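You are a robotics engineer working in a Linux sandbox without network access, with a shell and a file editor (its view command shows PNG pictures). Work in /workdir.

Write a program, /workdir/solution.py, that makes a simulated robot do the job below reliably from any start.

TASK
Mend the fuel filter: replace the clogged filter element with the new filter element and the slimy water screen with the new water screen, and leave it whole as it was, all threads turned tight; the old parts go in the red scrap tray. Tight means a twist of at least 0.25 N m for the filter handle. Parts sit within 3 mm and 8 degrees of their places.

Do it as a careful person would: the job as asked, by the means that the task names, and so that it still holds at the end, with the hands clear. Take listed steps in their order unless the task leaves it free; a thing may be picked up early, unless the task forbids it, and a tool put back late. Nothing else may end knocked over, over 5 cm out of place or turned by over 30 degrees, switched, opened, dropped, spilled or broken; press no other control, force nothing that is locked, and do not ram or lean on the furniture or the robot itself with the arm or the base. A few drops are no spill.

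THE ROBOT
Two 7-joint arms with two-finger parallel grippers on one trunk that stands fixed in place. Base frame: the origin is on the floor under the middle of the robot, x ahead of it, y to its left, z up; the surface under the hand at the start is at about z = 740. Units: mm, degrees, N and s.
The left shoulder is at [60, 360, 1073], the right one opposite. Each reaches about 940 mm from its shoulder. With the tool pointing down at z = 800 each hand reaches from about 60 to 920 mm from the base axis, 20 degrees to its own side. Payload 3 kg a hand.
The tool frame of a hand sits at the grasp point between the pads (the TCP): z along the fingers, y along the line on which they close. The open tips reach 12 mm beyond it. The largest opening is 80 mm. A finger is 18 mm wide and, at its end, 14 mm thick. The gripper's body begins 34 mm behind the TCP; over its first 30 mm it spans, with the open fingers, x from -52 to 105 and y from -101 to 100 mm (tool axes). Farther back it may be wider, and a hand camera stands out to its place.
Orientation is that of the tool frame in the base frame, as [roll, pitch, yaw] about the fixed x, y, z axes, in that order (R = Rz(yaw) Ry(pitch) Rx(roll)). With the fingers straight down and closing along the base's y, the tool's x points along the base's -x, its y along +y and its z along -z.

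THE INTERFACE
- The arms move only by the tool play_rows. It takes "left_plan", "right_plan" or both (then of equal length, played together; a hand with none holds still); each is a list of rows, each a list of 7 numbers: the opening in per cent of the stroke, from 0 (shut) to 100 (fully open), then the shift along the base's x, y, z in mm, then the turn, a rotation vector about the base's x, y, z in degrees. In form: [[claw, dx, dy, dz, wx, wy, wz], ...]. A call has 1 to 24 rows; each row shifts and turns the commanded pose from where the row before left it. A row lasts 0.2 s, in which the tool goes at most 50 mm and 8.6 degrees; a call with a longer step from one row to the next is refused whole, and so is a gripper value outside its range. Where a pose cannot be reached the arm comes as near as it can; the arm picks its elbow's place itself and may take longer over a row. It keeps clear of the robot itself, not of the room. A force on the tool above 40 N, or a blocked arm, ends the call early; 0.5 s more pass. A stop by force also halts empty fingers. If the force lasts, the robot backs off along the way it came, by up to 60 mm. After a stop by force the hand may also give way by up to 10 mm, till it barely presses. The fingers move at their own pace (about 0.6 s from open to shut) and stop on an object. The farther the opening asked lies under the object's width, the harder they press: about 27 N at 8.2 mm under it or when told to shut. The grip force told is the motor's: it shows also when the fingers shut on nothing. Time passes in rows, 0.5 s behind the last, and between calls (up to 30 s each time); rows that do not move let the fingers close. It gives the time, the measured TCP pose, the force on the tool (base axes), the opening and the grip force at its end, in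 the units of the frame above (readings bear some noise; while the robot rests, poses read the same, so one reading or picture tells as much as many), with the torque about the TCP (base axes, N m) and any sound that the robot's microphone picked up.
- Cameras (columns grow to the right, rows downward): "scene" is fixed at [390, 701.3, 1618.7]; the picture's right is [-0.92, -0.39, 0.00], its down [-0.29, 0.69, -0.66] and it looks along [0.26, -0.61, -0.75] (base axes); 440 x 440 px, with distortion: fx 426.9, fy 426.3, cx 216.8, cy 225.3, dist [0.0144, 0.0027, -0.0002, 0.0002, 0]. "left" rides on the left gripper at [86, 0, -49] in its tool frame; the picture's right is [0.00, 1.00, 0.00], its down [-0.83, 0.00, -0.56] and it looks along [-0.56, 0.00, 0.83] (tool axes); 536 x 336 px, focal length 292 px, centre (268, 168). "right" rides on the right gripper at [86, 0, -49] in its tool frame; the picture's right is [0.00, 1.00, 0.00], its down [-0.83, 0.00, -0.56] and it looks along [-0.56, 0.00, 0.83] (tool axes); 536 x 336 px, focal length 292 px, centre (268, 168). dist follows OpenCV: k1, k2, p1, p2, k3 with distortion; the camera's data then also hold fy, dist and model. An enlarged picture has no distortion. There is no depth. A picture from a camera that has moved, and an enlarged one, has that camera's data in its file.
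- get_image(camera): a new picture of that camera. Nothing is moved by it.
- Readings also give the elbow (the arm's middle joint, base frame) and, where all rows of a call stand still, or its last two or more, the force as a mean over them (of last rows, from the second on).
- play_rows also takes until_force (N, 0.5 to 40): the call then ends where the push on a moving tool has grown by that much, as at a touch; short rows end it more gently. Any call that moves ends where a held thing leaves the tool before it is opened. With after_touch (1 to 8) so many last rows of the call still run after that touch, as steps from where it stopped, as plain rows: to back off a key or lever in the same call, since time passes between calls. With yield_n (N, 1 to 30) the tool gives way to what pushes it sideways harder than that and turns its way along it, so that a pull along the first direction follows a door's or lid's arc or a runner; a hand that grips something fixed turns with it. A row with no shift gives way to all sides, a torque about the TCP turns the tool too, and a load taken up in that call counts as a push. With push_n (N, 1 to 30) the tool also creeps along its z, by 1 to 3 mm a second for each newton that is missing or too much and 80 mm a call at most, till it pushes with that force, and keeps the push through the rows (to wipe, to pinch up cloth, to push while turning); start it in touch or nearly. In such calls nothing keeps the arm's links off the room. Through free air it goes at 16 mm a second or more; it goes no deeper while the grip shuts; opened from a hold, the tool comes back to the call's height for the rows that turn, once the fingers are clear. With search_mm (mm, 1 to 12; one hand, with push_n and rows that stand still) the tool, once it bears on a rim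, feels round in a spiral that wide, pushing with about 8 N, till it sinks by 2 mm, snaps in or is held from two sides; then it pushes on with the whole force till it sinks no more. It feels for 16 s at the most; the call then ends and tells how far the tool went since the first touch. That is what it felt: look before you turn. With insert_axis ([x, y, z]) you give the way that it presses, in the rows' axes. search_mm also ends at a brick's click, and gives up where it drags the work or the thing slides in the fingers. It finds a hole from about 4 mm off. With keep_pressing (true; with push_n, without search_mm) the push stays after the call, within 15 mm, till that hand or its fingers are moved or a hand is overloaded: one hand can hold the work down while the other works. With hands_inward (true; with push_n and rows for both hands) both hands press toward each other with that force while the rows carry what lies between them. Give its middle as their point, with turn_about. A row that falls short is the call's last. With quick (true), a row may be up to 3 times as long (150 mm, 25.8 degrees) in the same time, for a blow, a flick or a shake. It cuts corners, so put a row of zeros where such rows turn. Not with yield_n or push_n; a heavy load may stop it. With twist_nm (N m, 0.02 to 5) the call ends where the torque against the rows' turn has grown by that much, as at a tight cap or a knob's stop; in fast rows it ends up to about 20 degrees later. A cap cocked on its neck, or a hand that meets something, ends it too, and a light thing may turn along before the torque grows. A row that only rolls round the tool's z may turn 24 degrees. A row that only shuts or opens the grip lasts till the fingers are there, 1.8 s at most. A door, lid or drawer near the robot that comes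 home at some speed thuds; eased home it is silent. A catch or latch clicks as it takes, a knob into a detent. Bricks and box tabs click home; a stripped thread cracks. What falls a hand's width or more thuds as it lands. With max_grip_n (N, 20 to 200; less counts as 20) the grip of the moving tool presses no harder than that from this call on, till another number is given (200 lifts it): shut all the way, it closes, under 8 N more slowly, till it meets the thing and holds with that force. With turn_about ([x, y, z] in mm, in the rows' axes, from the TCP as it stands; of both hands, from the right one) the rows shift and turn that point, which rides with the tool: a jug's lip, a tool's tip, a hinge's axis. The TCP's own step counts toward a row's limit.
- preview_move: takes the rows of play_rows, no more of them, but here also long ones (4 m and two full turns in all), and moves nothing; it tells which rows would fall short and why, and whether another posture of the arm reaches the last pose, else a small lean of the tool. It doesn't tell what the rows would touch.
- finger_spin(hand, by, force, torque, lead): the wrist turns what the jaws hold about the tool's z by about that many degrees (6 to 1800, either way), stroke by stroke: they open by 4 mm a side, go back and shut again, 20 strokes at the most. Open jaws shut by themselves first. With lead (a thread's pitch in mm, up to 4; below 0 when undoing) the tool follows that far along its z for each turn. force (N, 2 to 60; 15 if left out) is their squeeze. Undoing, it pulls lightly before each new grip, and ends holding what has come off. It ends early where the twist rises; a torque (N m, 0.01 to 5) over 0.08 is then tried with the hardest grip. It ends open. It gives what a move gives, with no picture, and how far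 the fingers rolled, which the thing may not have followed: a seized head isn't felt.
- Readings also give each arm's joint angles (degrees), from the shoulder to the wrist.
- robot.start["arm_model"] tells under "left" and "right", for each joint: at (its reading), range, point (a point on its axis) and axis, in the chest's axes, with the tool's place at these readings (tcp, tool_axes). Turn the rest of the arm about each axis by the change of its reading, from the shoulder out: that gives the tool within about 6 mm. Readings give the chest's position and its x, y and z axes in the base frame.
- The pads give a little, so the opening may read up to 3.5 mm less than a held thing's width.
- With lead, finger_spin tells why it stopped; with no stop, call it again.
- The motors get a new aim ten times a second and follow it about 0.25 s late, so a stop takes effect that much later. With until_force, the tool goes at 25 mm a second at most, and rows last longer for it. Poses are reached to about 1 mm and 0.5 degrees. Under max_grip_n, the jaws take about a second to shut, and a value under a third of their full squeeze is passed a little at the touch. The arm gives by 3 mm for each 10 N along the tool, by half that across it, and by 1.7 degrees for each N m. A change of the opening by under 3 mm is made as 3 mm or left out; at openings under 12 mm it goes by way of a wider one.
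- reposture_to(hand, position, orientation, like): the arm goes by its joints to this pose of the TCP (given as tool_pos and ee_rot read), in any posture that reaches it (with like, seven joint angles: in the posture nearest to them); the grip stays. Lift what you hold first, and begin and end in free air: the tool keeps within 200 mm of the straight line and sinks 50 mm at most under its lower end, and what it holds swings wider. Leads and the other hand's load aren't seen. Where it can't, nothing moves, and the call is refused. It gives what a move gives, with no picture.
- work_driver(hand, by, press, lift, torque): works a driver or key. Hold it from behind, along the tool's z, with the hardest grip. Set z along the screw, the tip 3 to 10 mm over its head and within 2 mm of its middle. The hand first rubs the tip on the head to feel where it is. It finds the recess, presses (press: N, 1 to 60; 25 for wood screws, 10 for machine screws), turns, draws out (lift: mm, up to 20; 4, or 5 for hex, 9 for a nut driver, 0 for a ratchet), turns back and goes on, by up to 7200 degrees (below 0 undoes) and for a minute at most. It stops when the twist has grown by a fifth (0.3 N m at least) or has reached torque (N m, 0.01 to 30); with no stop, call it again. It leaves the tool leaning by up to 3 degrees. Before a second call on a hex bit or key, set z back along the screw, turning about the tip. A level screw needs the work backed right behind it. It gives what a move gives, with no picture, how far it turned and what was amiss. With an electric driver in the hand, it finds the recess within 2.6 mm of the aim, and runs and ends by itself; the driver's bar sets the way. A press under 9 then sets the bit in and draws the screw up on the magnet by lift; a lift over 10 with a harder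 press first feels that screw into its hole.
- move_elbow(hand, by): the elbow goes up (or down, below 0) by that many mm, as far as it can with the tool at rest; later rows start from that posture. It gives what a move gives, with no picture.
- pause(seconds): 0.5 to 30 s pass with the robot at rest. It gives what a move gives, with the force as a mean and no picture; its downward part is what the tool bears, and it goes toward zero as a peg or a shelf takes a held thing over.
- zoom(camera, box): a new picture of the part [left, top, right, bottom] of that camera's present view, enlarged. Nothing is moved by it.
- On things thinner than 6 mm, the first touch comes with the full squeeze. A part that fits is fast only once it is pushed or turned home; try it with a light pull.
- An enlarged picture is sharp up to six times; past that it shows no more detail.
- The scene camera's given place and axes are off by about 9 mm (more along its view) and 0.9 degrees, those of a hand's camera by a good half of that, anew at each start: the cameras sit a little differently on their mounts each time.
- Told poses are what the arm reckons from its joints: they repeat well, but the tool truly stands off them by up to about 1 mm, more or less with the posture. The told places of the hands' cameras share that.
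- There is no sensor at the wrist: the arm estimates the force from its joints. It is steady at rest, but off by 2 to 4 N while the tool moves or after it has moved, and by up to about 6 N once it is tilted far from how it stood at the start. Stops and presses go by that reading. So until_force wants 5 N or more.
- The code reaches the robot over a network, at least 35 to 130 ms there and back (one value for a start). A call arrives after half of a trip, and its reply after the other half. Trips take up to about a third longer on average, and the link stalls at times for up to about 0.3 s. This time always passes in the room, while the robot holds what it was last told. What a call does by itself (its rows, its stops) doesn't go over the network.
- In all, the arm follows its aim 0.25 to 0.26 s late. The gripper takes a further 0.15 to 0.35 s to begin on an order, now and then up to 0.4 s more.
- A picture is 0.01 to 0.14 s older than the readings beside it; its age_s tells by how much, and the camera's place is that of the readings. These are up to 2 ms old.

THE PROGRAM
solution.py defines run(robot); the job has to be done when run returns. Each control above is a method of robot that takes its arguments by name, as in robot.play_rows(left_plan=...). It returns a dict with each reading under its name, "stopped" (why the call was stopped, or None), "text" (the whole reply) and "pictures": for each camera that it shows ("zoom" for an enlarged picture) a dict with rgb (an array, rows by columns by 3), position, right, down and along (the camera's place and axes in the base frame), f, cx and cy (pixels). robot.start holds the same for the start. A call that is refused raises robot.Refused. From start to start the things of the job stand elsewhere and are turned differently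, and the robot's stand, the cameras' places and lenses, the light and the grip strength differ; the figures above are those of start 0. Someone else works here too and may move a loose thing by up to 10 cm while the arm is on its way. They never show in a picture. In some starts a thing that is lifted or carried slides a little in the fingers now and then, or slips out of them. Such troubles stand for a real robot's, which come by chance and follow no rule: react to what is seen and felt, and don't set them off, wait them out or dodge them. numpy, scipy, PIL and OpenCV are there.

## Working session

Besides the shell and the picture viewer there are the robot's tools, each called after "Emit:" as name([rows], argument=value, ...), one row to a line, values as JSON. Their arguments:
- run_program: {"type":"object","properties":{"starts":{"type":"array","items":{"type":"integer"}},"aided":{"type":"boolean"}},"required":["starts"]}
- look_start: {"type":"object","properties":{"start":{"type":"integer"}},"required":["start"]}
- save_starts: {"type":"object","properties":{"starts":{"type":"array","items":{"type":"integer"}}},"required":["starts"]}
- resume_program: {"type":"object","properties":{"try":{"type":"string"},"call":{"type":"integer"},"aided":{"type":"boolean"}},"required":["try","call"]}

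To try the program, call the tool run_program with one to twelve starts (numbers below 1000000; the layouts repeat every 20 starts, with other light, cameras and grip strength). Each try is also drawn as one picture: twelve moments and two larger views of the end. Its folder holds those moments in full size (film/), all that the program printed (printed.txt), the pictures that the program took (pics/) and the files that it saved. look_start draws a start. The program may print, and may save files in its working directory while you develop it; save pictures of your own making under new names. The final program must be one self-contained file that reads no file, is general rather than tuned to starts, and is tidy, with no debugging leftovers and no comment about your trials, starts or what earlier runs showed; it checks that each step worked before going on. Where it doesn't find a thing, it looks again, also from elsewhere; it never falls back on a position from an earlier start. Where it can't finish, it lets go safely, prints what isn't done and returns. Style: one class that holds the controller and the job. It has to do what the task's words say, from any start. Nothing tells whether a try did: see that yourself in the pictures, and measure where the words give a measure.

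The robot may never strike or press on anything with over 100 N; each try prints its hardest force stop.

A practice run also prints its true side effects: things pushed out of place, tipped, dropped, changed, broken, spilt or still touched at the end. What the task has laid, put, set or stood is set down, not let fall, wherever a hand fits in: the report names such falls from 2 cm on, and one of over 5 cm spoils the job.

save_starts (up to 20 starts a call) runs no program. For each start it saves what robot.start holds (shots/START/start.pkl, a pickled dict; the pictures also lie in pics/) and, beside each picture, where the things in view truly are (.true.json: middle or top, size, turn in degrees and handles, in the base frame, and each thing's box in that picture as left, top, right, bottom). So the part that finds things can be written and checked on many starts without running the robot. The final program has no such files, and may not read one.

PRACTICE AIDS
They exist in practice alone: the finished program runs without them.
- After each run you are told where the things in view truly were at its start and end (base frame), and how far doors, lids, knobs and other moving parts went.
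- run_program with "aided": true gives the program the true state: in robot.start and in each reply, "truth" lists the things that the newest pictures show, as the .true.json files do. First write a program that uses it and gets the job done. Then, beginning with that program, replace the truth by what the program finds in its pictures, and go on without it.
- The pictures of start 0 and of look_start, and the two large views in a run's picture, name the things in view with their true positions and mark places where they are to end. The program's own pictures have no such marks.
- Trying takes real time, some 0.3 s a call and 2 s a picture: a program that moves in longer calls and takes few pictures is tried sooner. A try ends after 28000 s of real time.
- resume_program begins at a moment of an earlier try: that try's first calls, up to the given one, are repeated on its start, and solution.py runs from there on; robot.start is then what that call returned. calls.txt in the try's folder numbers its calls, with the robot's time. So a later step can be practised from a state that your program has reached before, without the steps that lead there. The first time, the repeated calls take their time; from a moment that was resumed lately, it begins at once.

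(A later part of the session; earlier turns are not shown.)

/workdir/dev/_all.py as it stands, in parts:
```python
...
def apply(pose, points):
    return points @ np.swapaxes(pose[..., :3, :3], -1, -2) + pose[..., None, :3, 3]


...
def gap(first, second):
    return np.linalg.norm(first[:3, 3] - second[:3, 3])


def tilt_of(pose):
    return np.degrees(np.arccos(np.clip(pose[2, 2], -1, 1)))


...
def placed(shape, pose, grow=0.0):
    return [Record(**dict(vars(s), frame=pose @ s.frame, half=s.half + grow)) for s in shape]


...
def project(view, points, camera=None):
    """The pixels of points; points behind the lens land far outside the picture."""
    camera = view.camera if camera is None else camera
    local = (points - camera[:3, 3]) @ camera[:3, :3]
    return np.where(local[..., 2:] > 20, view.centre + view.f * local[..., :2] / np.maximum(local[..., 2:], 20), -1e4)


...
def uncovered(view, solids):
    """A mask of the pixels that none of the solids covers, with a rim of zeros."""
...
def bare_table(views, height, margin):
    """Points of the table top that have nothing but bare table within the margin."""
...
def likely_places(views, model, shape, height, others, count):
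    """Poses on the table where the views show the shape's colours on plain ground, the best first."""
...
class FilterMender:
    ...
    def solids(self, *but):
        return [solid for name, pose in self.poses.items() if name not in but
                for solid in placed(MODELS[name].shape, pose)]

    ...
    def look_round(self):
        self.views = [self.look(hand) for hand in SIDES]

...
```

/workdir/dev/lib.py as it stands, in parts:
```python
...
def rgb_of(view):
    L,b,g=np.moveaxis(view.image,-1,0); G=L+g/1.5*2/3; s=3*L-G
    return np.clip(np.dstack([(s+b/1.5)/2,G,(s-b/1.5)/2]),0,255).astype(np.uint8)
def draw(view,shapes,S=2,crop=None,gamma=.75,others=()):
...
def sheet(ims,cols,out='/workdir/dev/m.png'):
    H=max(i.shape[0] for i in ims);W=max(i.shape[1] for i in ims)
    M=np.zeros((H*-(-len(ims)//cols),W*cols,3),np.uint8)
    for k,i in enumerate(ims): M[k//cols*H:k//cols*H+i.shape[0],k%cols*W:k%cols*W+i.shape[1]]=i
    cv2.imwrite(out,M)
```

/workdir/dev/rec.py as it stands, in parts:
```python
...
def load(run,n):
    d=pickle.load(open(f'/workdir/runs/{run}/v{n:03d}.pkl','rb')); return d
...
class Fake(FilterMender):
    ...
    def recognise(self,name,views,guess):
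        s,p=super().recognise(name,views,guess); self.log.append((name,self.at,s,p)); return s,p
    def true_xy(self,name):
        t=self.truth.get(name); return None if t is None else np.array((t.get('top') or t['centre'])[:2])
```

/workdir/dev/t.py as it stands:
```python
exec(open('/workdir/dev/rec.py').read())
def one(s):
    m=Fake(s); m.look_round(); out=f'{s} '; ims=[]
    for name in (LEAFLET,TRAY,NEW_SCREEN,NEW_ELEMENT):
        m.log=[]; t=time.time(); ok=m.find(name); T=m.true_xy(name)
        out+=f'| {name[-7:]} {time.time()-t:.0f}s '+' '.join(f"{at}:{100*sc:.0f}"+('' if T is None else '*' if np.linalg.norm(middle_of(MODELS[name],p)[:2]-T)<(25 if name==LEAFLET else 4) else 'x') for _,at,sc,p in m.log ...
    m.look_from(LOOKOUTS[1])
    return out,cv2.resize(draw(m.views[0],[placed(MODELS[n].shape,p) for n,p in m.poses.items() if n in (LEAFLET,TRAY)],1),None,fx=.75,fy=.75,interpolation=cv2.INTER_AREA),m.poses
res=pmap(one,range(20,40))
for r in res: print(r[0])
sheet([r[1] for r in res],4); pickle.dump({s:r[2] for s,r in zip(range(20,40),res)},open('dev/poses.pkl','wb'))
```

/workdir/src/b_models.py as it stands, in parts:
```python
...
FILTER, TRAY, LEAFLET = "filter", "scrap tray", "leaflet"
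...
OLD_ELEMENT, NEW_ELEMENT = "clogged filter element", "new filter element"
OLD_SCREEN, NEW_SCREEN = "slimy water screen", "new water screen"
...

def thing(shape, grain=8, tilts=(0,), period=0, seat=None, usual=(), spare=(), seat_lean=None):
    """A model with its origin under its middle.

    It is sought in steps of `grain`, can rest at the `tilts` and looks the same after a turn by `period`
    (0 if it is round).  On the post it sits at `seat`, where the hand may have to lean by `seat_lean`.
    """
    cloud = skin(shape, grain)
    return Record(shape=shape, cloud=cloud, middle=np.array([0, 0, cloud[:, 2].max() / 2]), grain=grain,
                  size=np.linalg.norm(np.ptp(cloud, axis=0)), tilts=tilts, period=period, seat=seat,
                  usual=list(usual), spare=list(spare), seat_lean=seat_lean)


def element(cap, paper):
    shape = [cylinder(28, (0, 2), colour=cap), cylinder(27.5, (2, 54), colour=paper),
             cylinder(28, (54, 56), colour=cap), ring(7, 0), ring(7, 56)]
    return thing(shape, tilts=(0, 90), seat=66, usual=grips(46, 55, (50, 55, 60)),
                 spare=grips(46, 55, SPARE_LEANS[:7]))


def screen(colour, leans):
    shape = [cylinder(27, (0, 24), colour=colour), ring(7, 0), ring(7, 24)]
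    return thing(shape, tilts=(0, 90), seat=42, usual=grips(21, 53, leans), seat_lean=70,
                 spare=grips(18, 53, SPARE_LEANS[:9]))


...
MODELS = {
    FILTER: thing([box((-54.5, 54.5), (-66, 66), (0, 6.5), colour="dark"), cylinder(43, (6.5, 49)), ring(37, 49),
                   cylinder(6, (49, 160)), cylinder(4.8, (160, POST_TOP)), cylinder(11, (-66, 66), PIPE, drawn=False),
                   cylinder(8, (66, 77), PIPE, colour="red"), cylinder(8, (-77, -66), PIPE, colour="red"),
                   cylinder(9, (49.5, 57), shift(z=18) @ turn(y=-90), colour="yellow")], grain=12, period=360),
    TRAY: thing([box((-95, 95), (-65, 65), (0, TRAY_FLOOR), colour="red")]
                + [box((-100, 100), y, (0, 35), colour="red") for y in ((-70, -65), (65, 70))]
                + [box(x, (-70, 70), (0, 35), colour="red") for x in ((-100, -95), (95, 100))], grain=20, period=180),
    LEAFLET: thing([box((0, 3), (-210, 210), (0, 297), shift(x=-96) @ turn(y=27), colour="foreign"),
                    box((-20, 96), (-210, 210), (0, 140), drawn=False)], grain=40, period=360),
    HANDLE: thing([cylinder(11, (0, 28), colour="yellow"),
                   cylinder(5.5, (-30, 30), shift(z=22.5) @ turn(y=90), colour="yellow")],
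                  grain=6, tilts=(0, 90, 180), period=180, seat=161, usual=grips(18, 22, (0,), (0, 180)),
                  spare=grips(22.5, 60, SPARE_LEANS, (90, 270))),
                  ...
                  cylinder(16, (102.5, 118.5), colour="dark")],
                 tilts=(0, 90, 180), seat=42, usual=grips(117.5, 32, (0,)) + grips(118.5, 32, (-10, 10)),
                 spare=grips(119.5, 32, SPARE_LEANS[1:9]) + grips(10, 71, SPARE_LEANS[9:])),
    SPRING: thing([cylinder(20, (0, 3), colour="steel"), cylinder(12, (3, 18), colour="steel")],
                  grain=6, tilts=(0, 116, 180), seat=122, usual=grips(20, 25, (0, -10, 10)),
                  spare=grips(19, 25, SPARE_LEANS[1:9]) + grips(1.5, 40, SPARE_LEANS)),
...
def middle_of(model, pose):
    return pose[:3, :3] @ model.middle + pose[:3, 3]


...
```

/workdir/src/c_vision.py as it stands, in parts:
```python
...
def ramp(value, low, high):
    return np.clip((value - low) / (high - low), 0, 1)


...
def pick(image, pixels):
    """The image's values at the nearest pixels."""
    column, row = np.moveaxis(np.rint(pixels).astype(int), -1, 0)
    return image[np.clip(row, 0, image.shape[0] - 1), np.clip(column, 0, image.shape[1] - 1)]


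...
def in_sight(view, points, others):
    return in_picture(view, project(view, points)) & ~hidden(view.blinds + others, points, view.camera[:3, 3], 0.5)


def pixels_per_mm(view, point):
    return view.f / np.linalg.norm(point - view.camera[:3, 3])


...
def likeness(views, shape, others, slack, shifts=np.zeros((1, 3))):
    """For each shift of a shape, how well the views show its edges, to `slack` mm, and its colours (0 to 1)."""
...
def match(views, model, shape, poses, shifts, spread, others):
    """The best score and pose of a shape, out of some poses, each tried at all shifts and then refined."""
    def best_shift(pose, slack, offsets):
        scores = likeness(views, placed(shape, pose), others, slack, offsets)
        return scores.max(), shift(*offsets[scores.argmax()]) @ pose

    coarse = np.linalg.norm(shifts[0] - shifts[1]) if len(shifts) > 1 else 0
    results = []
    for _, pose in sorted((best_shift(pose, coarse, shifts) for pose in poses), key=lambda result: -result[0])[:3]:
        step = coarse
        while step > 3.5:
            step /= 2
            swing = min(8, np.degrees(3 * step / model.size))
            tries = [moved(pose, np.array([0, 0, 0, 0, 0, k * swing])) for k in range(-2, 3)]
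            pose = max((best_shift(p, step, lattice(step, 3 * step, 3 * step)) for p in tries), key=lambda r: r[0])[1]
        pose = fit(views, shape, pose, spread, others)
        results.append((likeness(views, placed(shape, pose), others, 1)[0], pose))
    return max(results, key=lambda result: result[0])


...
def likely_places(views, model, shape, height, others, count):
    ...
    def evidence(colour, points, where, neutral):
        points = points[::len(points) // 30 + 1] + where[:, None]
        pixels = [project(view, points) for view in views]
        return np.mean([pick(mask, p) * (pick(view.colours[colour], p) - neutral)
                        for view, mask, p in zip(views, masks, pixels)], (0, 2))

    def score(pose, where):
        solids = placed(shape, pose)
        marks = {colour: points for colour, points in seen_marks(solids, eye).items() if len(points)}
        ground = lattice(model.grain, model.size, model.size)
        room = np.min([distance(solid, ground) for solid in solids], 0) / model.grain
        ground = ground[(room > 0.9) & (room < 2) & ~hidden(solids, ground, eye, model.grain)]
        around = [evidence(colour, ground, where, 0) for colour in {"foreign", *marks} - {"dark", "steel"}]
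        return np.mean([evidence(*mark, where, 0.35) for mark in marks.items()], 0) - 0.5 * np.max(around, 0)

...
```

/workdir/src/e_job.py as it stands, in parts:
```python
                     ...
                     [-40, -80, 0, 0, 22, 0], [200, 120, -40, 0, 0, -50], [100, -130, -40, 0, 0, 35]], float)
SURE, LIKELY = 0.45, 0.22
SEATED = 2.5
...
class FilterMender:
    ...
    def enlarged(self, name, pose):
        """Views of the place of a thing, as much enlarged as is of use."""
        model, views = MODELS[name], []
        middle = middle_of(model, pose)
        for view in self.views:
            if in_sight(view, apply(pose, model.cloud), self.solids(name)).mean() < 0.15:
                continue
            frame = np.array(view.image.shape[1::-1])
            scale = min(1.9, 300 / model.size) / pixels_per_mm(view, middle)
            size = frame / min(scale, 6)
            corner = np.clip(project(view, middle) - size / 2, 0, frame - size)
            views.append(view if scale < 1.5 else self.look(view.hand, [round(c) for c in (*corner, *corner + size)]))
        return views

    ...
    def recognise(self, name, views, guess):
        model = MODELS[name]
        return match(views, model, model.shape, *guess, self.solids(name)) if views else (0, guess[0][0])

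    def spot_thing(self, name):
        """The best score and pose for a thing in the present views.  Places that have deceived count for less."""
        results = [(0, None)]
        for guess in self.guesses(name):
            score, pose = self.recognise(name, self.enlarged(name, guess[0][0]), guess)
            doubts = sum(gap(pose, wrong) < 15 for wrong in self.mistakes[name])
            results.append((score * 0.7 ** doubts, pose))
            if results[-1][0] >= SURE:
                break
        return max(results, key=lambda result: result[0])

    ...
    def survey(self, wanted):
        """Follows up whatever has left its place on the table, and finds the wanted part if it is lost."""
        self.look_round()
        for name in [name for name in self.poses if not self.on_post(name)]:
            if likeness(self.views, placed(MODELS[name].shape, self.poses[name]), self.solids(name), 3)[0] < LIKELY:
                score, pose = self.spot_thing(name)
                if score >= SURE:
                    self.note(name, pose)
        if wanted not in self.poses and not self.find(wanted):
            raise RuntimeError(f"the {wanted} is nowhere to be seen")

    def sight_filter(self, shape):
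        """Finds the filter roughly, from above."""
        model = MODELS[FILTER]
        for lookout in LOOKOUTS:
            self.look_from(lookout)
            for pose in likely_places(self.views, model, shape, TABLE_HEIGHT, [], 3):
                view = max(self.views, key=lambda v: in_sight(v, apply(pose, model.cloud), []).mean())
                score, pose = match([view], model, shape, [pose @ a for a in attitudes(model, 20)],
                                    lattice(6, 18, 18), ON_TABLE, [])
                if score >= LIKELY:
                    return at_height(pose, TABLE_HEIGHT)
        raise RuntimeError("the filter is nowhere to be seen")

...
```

View /workdir/dev/m.png

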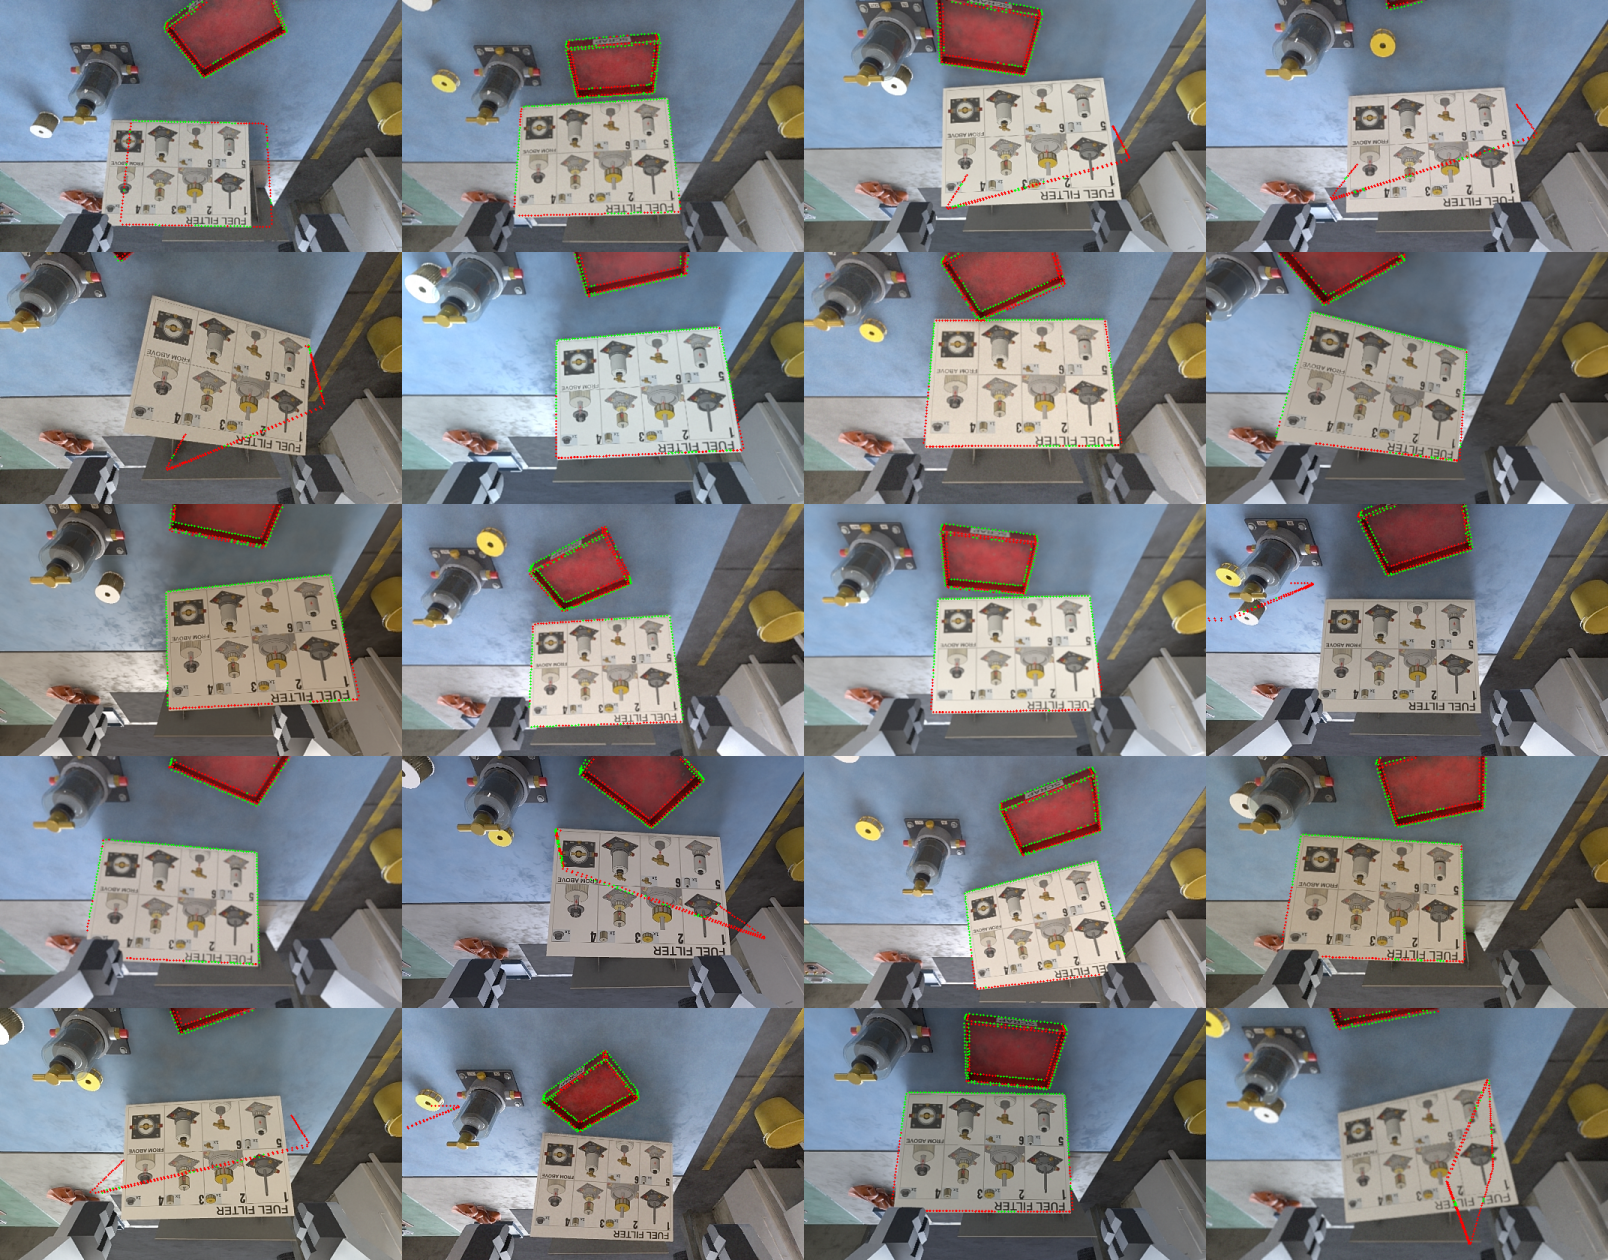

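```bash
cd /workdir && cat > dev/t2.py <<'EOF'
exec(open('/workdir/dev/rec.py').read())
P=pickle.load(open('dev/poses.pkl','rb')); ims=[]
for s in (24,26,27,32):
    m=Fake(s); m.look_round(); m.poses.update({n:P[s][n] for n in (TRAY,) })
    v=m.views[1]; c=v.colours; model=MODELS[NEW_ELEMENT]
    tb=bare_table(m.views,740,30); print(s,tb.min(0),tb.max(0),m.true_xy(NEW_ELEMENT),[middle_of(model,p) for p in likely_places(m.views,model,model.shape,740,m.solids(TRAY),4)])
    im=rgb_of(v).copy()
    for q in project(v,tb[::3]): cv2.circle(im,(int(q[0]),int(q[1])),0,(0,255,0))
    ims+=[im,np.uint8(255*np.dstack([c['white'],np.maximum(c['yellow'],c['white']),np.maximum(np.maximum(c['red'],c['yellow']),c['white'])])),np.uint8(255*np.dstack([c['steel'],c['dark'],c['foreign']])*uncovered(v,m.solids(TRAY))[...,None])]
sheet(ims,3)
EOF
python dev/t2.py
```

```text
24 [ 400. -610.  740.] [1030.  530.  740.] [ 515. -148.] [array([739., 208., 768.]), array([1035., -296.,  768.]), array([1035., -352.,  768.]), array([1035., -392.,  768.])]
26 [ 410. -620.  740.] [1040.  530.  740.] [ 585. -183.] [array([781., 139., 768.]), array([773., 211., 768.]), array([781., 259., 768.]), array([765.,  99., 768.])]
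27 [ 400. -660.  740.] [1040.  490.  740.] [ 557. -209.] [array([824., 219., 768.]), array([800., 123., 768.]), array([816., 179., 768.]), array([840., 259., 768.])]
32 [ 400. -560.  740.] [1040.  590.  740.] [ 605. -266.] [array([856., 263., 768.]), array([856., 191., 768.]), array([832., 223., 768.]), array([856., 151., 768.])]
```

View /workdir/dev/m.png

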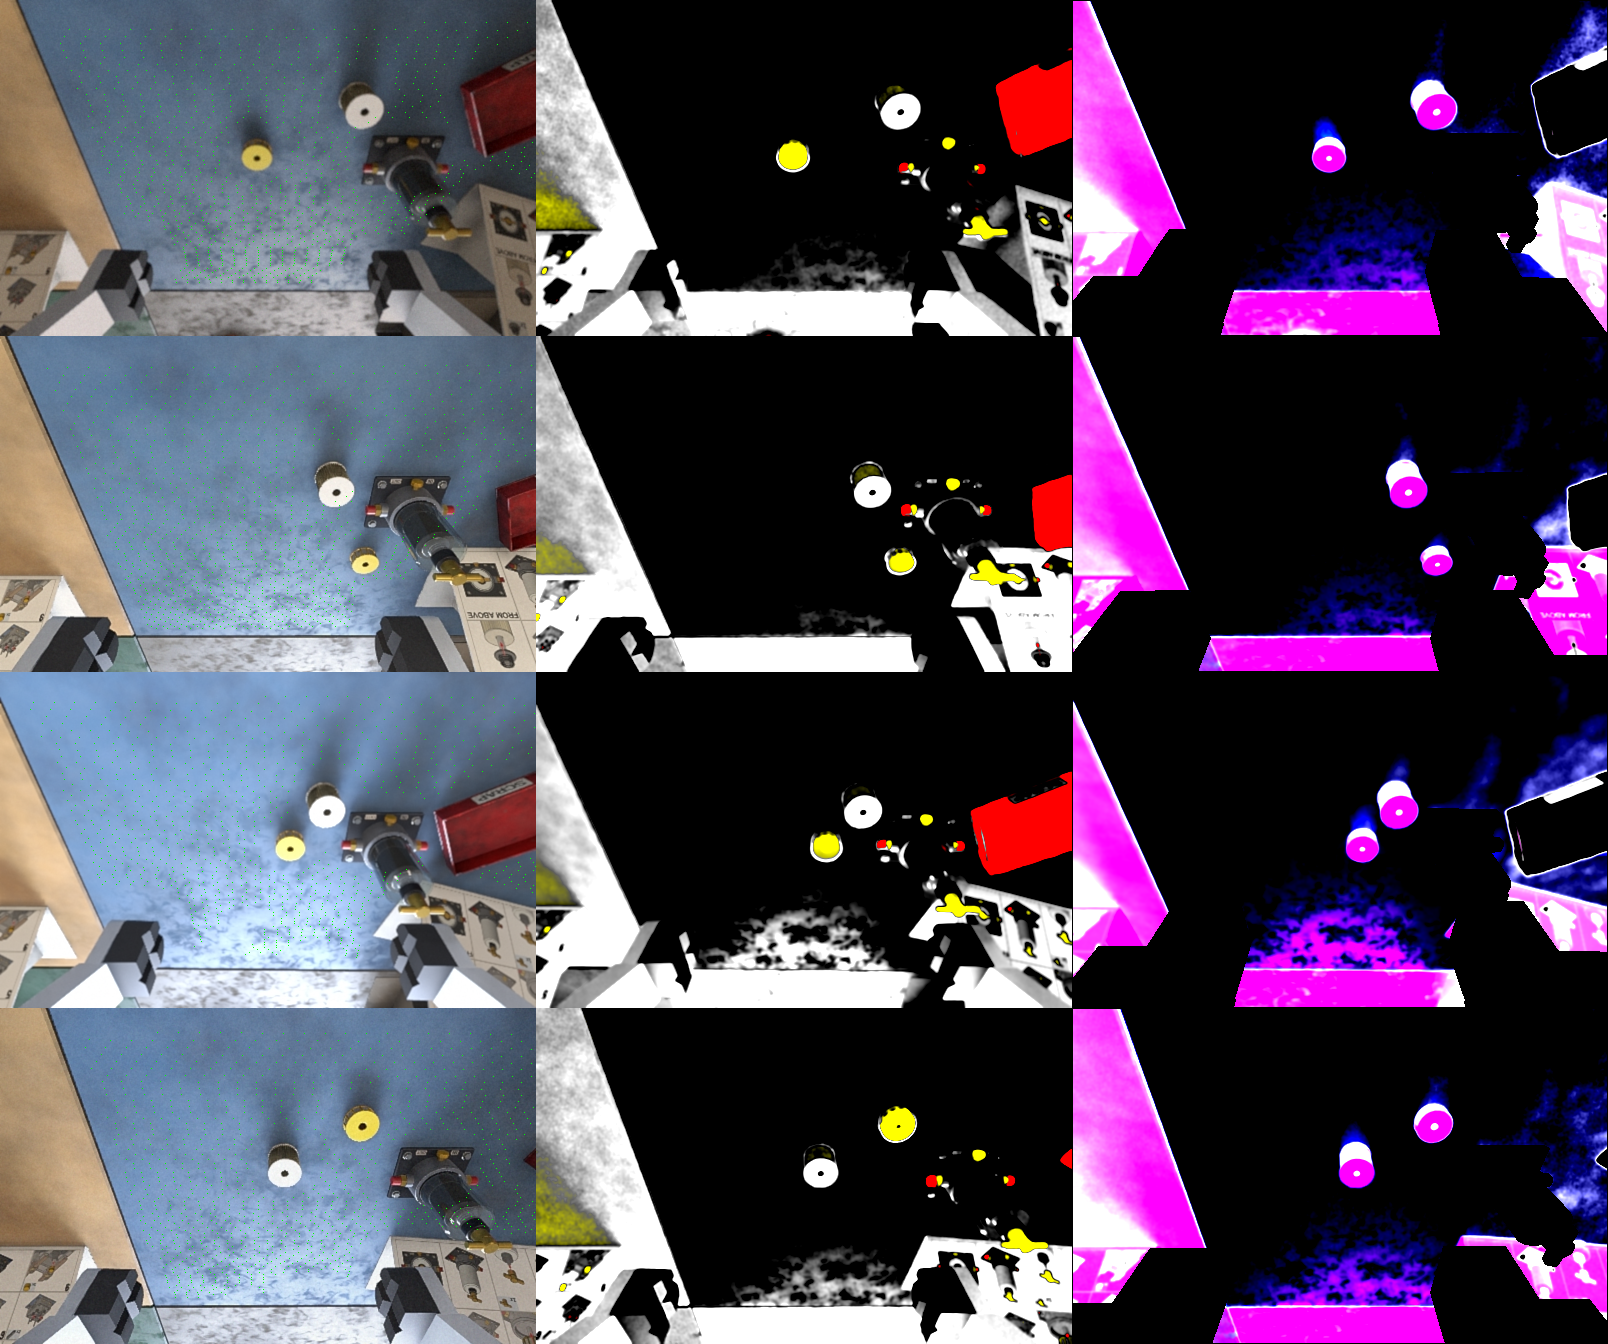

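```bash
cd /workdir && python - <<'EOF'
s=open('/workdir/src/c_vision.py').read()
s=s.replace('''        return np.mean([pick(mask, p) * (pick(view.colours[colour], p) - neutral)
                        for view, mask, p in zip(views, masks, pixels)], (0, 2))
''','''        seen = np.array([pick(mask, p) for mask, p in zip(masks, pixels)])
        shown = np.array([pick(view.colours[colour], p) for view, p in zip(views, pixels)])
        return (seen * (shown - neutral)).mean(2).sum(0) / (seen.mean(2).sum(0) + 0.3)
''').replace("- 0.5 * np.max(around, 0)","- 0.7 * np.max(around, 0)")
open('/workdir/src/c_vision.py','w').write(s)
s=open('/workdir/src/b_models.py').read()
s=s.replace("def thing(shape, grain=8,","def thing(shape, good, grain=8,").replace("size=np.linalg.norm(np.ptp(cloud, axis=0)), tilts","size=np.linalg.norm(np.ptp(cloud, axis=0)), good=good, tilts")
s=s.replace('''    It is sought in steps of `grain`, can rest at the `tilts` and looks the same after a turn by `period`
    (0 if it is round).  On the post it sits at `seat`, where the hand may have to lean by `seat_lean`.
''','''    It is sought in steps of `grain`, and a right fit reaches a likeness of about `good`.  It can rest at the
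    `tilts` and looks the same after a turn by `period` (0 if it is round).  On the post it sits at `seat`,
    where the hand may have to lean by `seat_lean`.
''')
s=s.replace("return thing(shape, tilts=(0, 90), seat=66","return thing(shape, 0.6, tilts=(0, 90), seat=66").replace("return thing(shape, tilts=(0, 90), seat=42","return thing(shape, 0.55, tilts=(0, 90), seat=42")
s=s.replace("colour=\"yellow\")], grain=12","colour=\"yellow\")], 0.4, grain=12").replace("(95, 100))], grain=20","(95, 100))], 0.45, grain=20").replace("drawn=False)], grain=40","drawn=False)], 0.75, grain=30")
s=s.replace("                  grain=6, tilts=(0, 90, 180)","                  0.55, grain=6, tilts=(0, 90, 180)").replace("                 tilts=(0, 90, 180), seat=42","                 0.45, tilts=(0, 90, 180), seat=42").replace("                  grain=6, tilts=(0, 116","                  0.45, grain=6, tilts=(0, 116")
open('/workdir/src/b_models.py','w').write(s)
s=open('/workdir/src/c_vision.py').read()
s=s.replace("results.append((likeness(views, placed(shape, pose), others, 1)[0], pose))","results.append((likeness(views, placed(shape, pose), others, 1)[0] / model.good, pose))")
s=s.replace('''def pixels_per_mm(''','''def share_seen(view, model, pose, others):
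    return in_sight(view, apply(pose, model.cloud), others).mean()


def pixels_per_mm(''')
open('/workdir/src/c_vision.py','w').write(s)
s=open('/workdir/src/e_job.py').read()
s=s.replace("SURE, LIKELY = 0.45, 0.22","SURE, LIKELY = 0.8, 0.45")
s=s.replace("if in_sight(view, apply(pose, model.cloud), self.solids(name)).mean() < 0.15:","if share_seen(view, model, pose, self.solids(name)) < 0.25:").replace("in_sight(v, apply(pose, model.cloud), []).mean())","share_seen(v, model, pose, []))")
s=s.replace('''            doubts = sum(gap(pose, wrong) < 15 for wrong in self.mistakes[name])
            results.append((score * 0.7 ** doubts, pose))
''','''            share = max(share_seen(view, MODELS[name], pose, self.solids(name)) for view in self.views)
            doubts = sum(gap(pose, wrong) < 15 for wrong in self.mistakes[name])
            results.append((score * ramp(share, 0, 0.85) * 0.7 ** doubts, pose))
''')
s=s.replace('''            if likeness(self.views, placed(MODELS[name].shape, self.poses[name]), self.solids(name), 3)[0] < LIKELY:
''','''            model = MODELS[name]
            if likeness(self.views, placed(model.shape, self.poses[name]), self.solids(name), 3) < LIKELY * model.good:
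''')
open('/workdir/src/e_job.py','w').write(s)
s=open('/workdir/dev/rec.py').read()
s=s.replace("s,p=super().recognise(name,views,guess); self.log.append((name,self.at,s,p))","s,p=super().recognise(name,views,guess); self.log.append((name,self.at,s*ramp(max(share_seen(v,MODELS[name],p,self.solids(name)) for v in self.views),0,.85),p))")
open('/workdir/dev/rec.py','w').write(s)
EOF
sed -i 's/m.log\[:5\]/m.log[:7]/' dev/t.py
export OMP_NUM_THREADS=1 OPENBLAS_NUM_THREADS=1; time python dev/t.py
```

```text
20 | leaflet 8s 0:33x 0:27x 0:57x 0:63* 1:23x 1:117* | ap tray 2s 0:108* |  screen 2s 0:111* | element 3s 0:80* 
21 | leaflet 2s 0:41x 0:85* | ap tray 2s 0:91x |  screen 1s 0:99* | element 16s 0:17x 0:12x 0:14x 0:18x 1:6x 1:9x 1:9x 
22 | leaflet 29s 0:44x 0:54x 0:30x 0:50x 1:27x 1:30x 1:35x | ap tray 2s 0:90* |  screen 2s 0:100* | element 17s 0:38x 0:25x 0:22x 0:29x 1:35x 1:44x 1:102* 
23 | leaflet 8s 0:36x 0:76x 0:57x 0:22x 1:31x 1:54x 1:110* | ap tray 1s 0:120* |  screen 1s 0:105* | element 48s 0:30x 0:25x 0:13x 0:21x 1:13x 1:9x 1:6x 
24 | leaflet 2s 0:83* | ap tray 4s 0:51x 0:106* |  screen 1s 0:96* | element 3s 0:1x 0:95* 
25 | leaflet 2s 0:55x 0:102* | ap tray 1s 0:110* |  screen 2s 0:60* 1:117* | element 4s 0:23x 0:96* 
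26 | leaflet 3s 0:21x 0:32x 0:100* | ap tray 1s 0:116* |  screen 1s 0:81* | element 13s 0:14x 0:9x 0:13x 0:7x 1:11x 1:20x 1:11x 
27 | leaflet 8s 0:36x 0:37x 0:57x 0:67x 1:42x 1:86* | ap tray 2s 0:110* |  screen 2s 0:75x 1:125* | element 4s 0:25x 0:14x 0:25x 0:118* 
28 | leaflet 2s 0:38x 0:30x 0:99* | ap tray 1s 0:100* |  screen 1s 0:115* | element 8s 0:21x 0:15x 0:6x 0:24x 1:104* 
29 | leaflet 9s 0:65x 0:74* 0:46x 0:42x 1:31x 1:38x 1:88x | ap tray 2s 0:100* |  screen 2s 0:113* | element 45s 0:41x 0:28x 0:52x 0:38x 1:31x 1:38x 1:32x 
30 | leaflet 2s 0:66x 0:98* | ap tray 3s 0:105* |  screen 1s 0:85x | element 2s 0:121* 
31 | leaflet 11s 0:66x 0:46x 0:40x 0:36x 1:30x 1:23x 1:33x | ap tray 2s 0:103* |  screen 6s 0:23x 1:74x 2:95* | element 40s 0:27x 0:30x 0:32x 0:31x 1:42x 1:32x 1:28x 
32 | leaflet 9s 0:40x 0:75x 0:51x 0:44x 1:61x 1:27x 1:100* | ap tray 1s 0:111* |  screen 2s 0:90* | element 19s 0:10x 0:18x 0:10x 0:25x 1:17x 1:12x 1:12x 
33 | leaflet 3s 0:63x 0:23x 0:104* | ap tray 1s 0:103* |  screen 1s 0:85* | element 6s 0:16x 0:13x 0:8x 0:99* 
34 | leaflet 8s 0:39x 0:34x 0:68* 0:16x 1:53x 1:30x 1:112* | ap tray 1s 0:126* |  screen 1s 0:99* | element 14s 0:20x 0:30x 0:13x 0:32x 1:21x 1:22x 1:20x 
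35 | leaflet 3s 0:34x 0:42x 0:82* | ap tray 1s 0:105* |  screen 1s 0:85* | element 8s 0:40x 0:10x 0:20x 0:22x 1:101* 
36 | leaflet 3s 0:58x 0:69x 0:93* | ap tray 2s 0:36x 0:109* |  screen 4s 0:56* 0:49x 1:91* | element 8s 0:13x 0:15x 0:25x 0:12x 1:104* 
37 | leaflet 22s 0:32 0:32 0:78 0:12 1:25 1:47 1:44 | ap tray 2s 0:97* |  screen 4s 0:5x 1:22* 1:5x 1:14x 2:89* | element 49s 0:23x 0:27x 0:43x 0:20x 1:35x 1:24x 1:28x 
38 | leaflet 3s 0:60x 0:85* | ap tray 2s 0:86* |  screen 1s 0:105* | element 3s 0:14x 0:111* 
39 | leaflet 4s 0:62x 0:24x 0:104* | ap tray 1s 0:108* |  screen 1s 0:100* | element 2s 0:101x 
real	4m50.205s
user	8m39.790s
sys	0m1.841s
```

```bash
cd /workdir && cat > dev/t2.py <<'EOF'
exec(open('/workdir/dev/rec.py').read())
P=pickle.load(open('dev/poses.pkl','rb')); ims=[]
for s in (26,34,32):
    m=Fake(s); m.look_round(); m.poses.update({n:P[s][n] for n in (TRAY,LEAFLET,NEW_SCREEN) }); model=MODELS[NEW_ELEMENT]
    L=likely_places(m.views,model,model.shape,740,m.solids(TRAY),12)
    print(s,m.true_xy(NEW_ELEMENT),[middle_of(model,p)[:2].round().tolist()+[round(tilt_of(p))] for p in L])
    for v in m.views[:2 if s==26 else 1]:
        w=Record(**vars(v)); w.image=v.image*(.4+.6*uncovered(v,m.solids(TRAY)))[...,None]
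        ims.append(draw(w,[placed(model.shape,p) for p in L[:5]],1))
for s,n in ((21,TRAY),(39,NEW_ELEMENT),(30,NEW_SCREEN)):
    m=Fake(s); m.look_round(); print(s,n,m.true_xy(n),middle_of(MODELS[n],P[s][n]),tilt_of(P[s][n]))
    for v in m.views: ims.append(draw(v,[placed(MODELS[n].shape,P[s][n])],4,crop=336))
sheet(ims,4)
EOF
python dev/t2.py
```

```text
26 [ 585. -183.] [[1045.0, -173.0, 90], [1045.0, -413.0, 90], [1045.0, -85.0, 90], [589.0, -181.0, 0], [1045.0, -453.0, 90], [1045.0, -349.0, 90], [1045.0, -493.0, 90], [1045.0, -533.0, 90], [1045.0, -573.0, 90], [1045.0, -213.0, 90], [1045.0, -133.0, 90], [1045.0, -293.0, 90]]
34 [564. -37.] [[1152.0, -359.0, 90], [1112.0, -135.0, 90], [1120.0, -319.0, 90], [1096.0, -175.0, 90], [1160.0, -319.0, 90], [1120.0, -407.0, 90], [1112.0, -359.0, 90], [568.0, -31.0, 0], [1008.0, -71.0, 90], [1080.0, -63.0, 0], [1160.0, -399.0, 90], [1184.0, 33.0, 90]]
32 [ 605. -266.] [[1048.0, -401.0, 90], [1048.0, -457.0, 90], [1016.0, -377.0, 90], [1008.0, -73.0, 90], [1048.0, -497.0, 90], [1048.0, -537.0, 90], [1048.0, -121.0, 90], [608.0, -265.0, 0], [1048.0, -281.0, 90], [1048.0, -329.0, 90], [1048.0, 583.0, 90], [1048.0, -185.0, 90]]
21 scrap tray [737. 263.] [737.6 269.6 757.6] 0.00612212751222046
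39 new filter element [ 838. -131.] [ 835.4 -134.   768.1] 0.0024863804513422147
30 new water screen [ 649. -284.] [ 633.3 -285.2  767. ] 89.99901932166237
```

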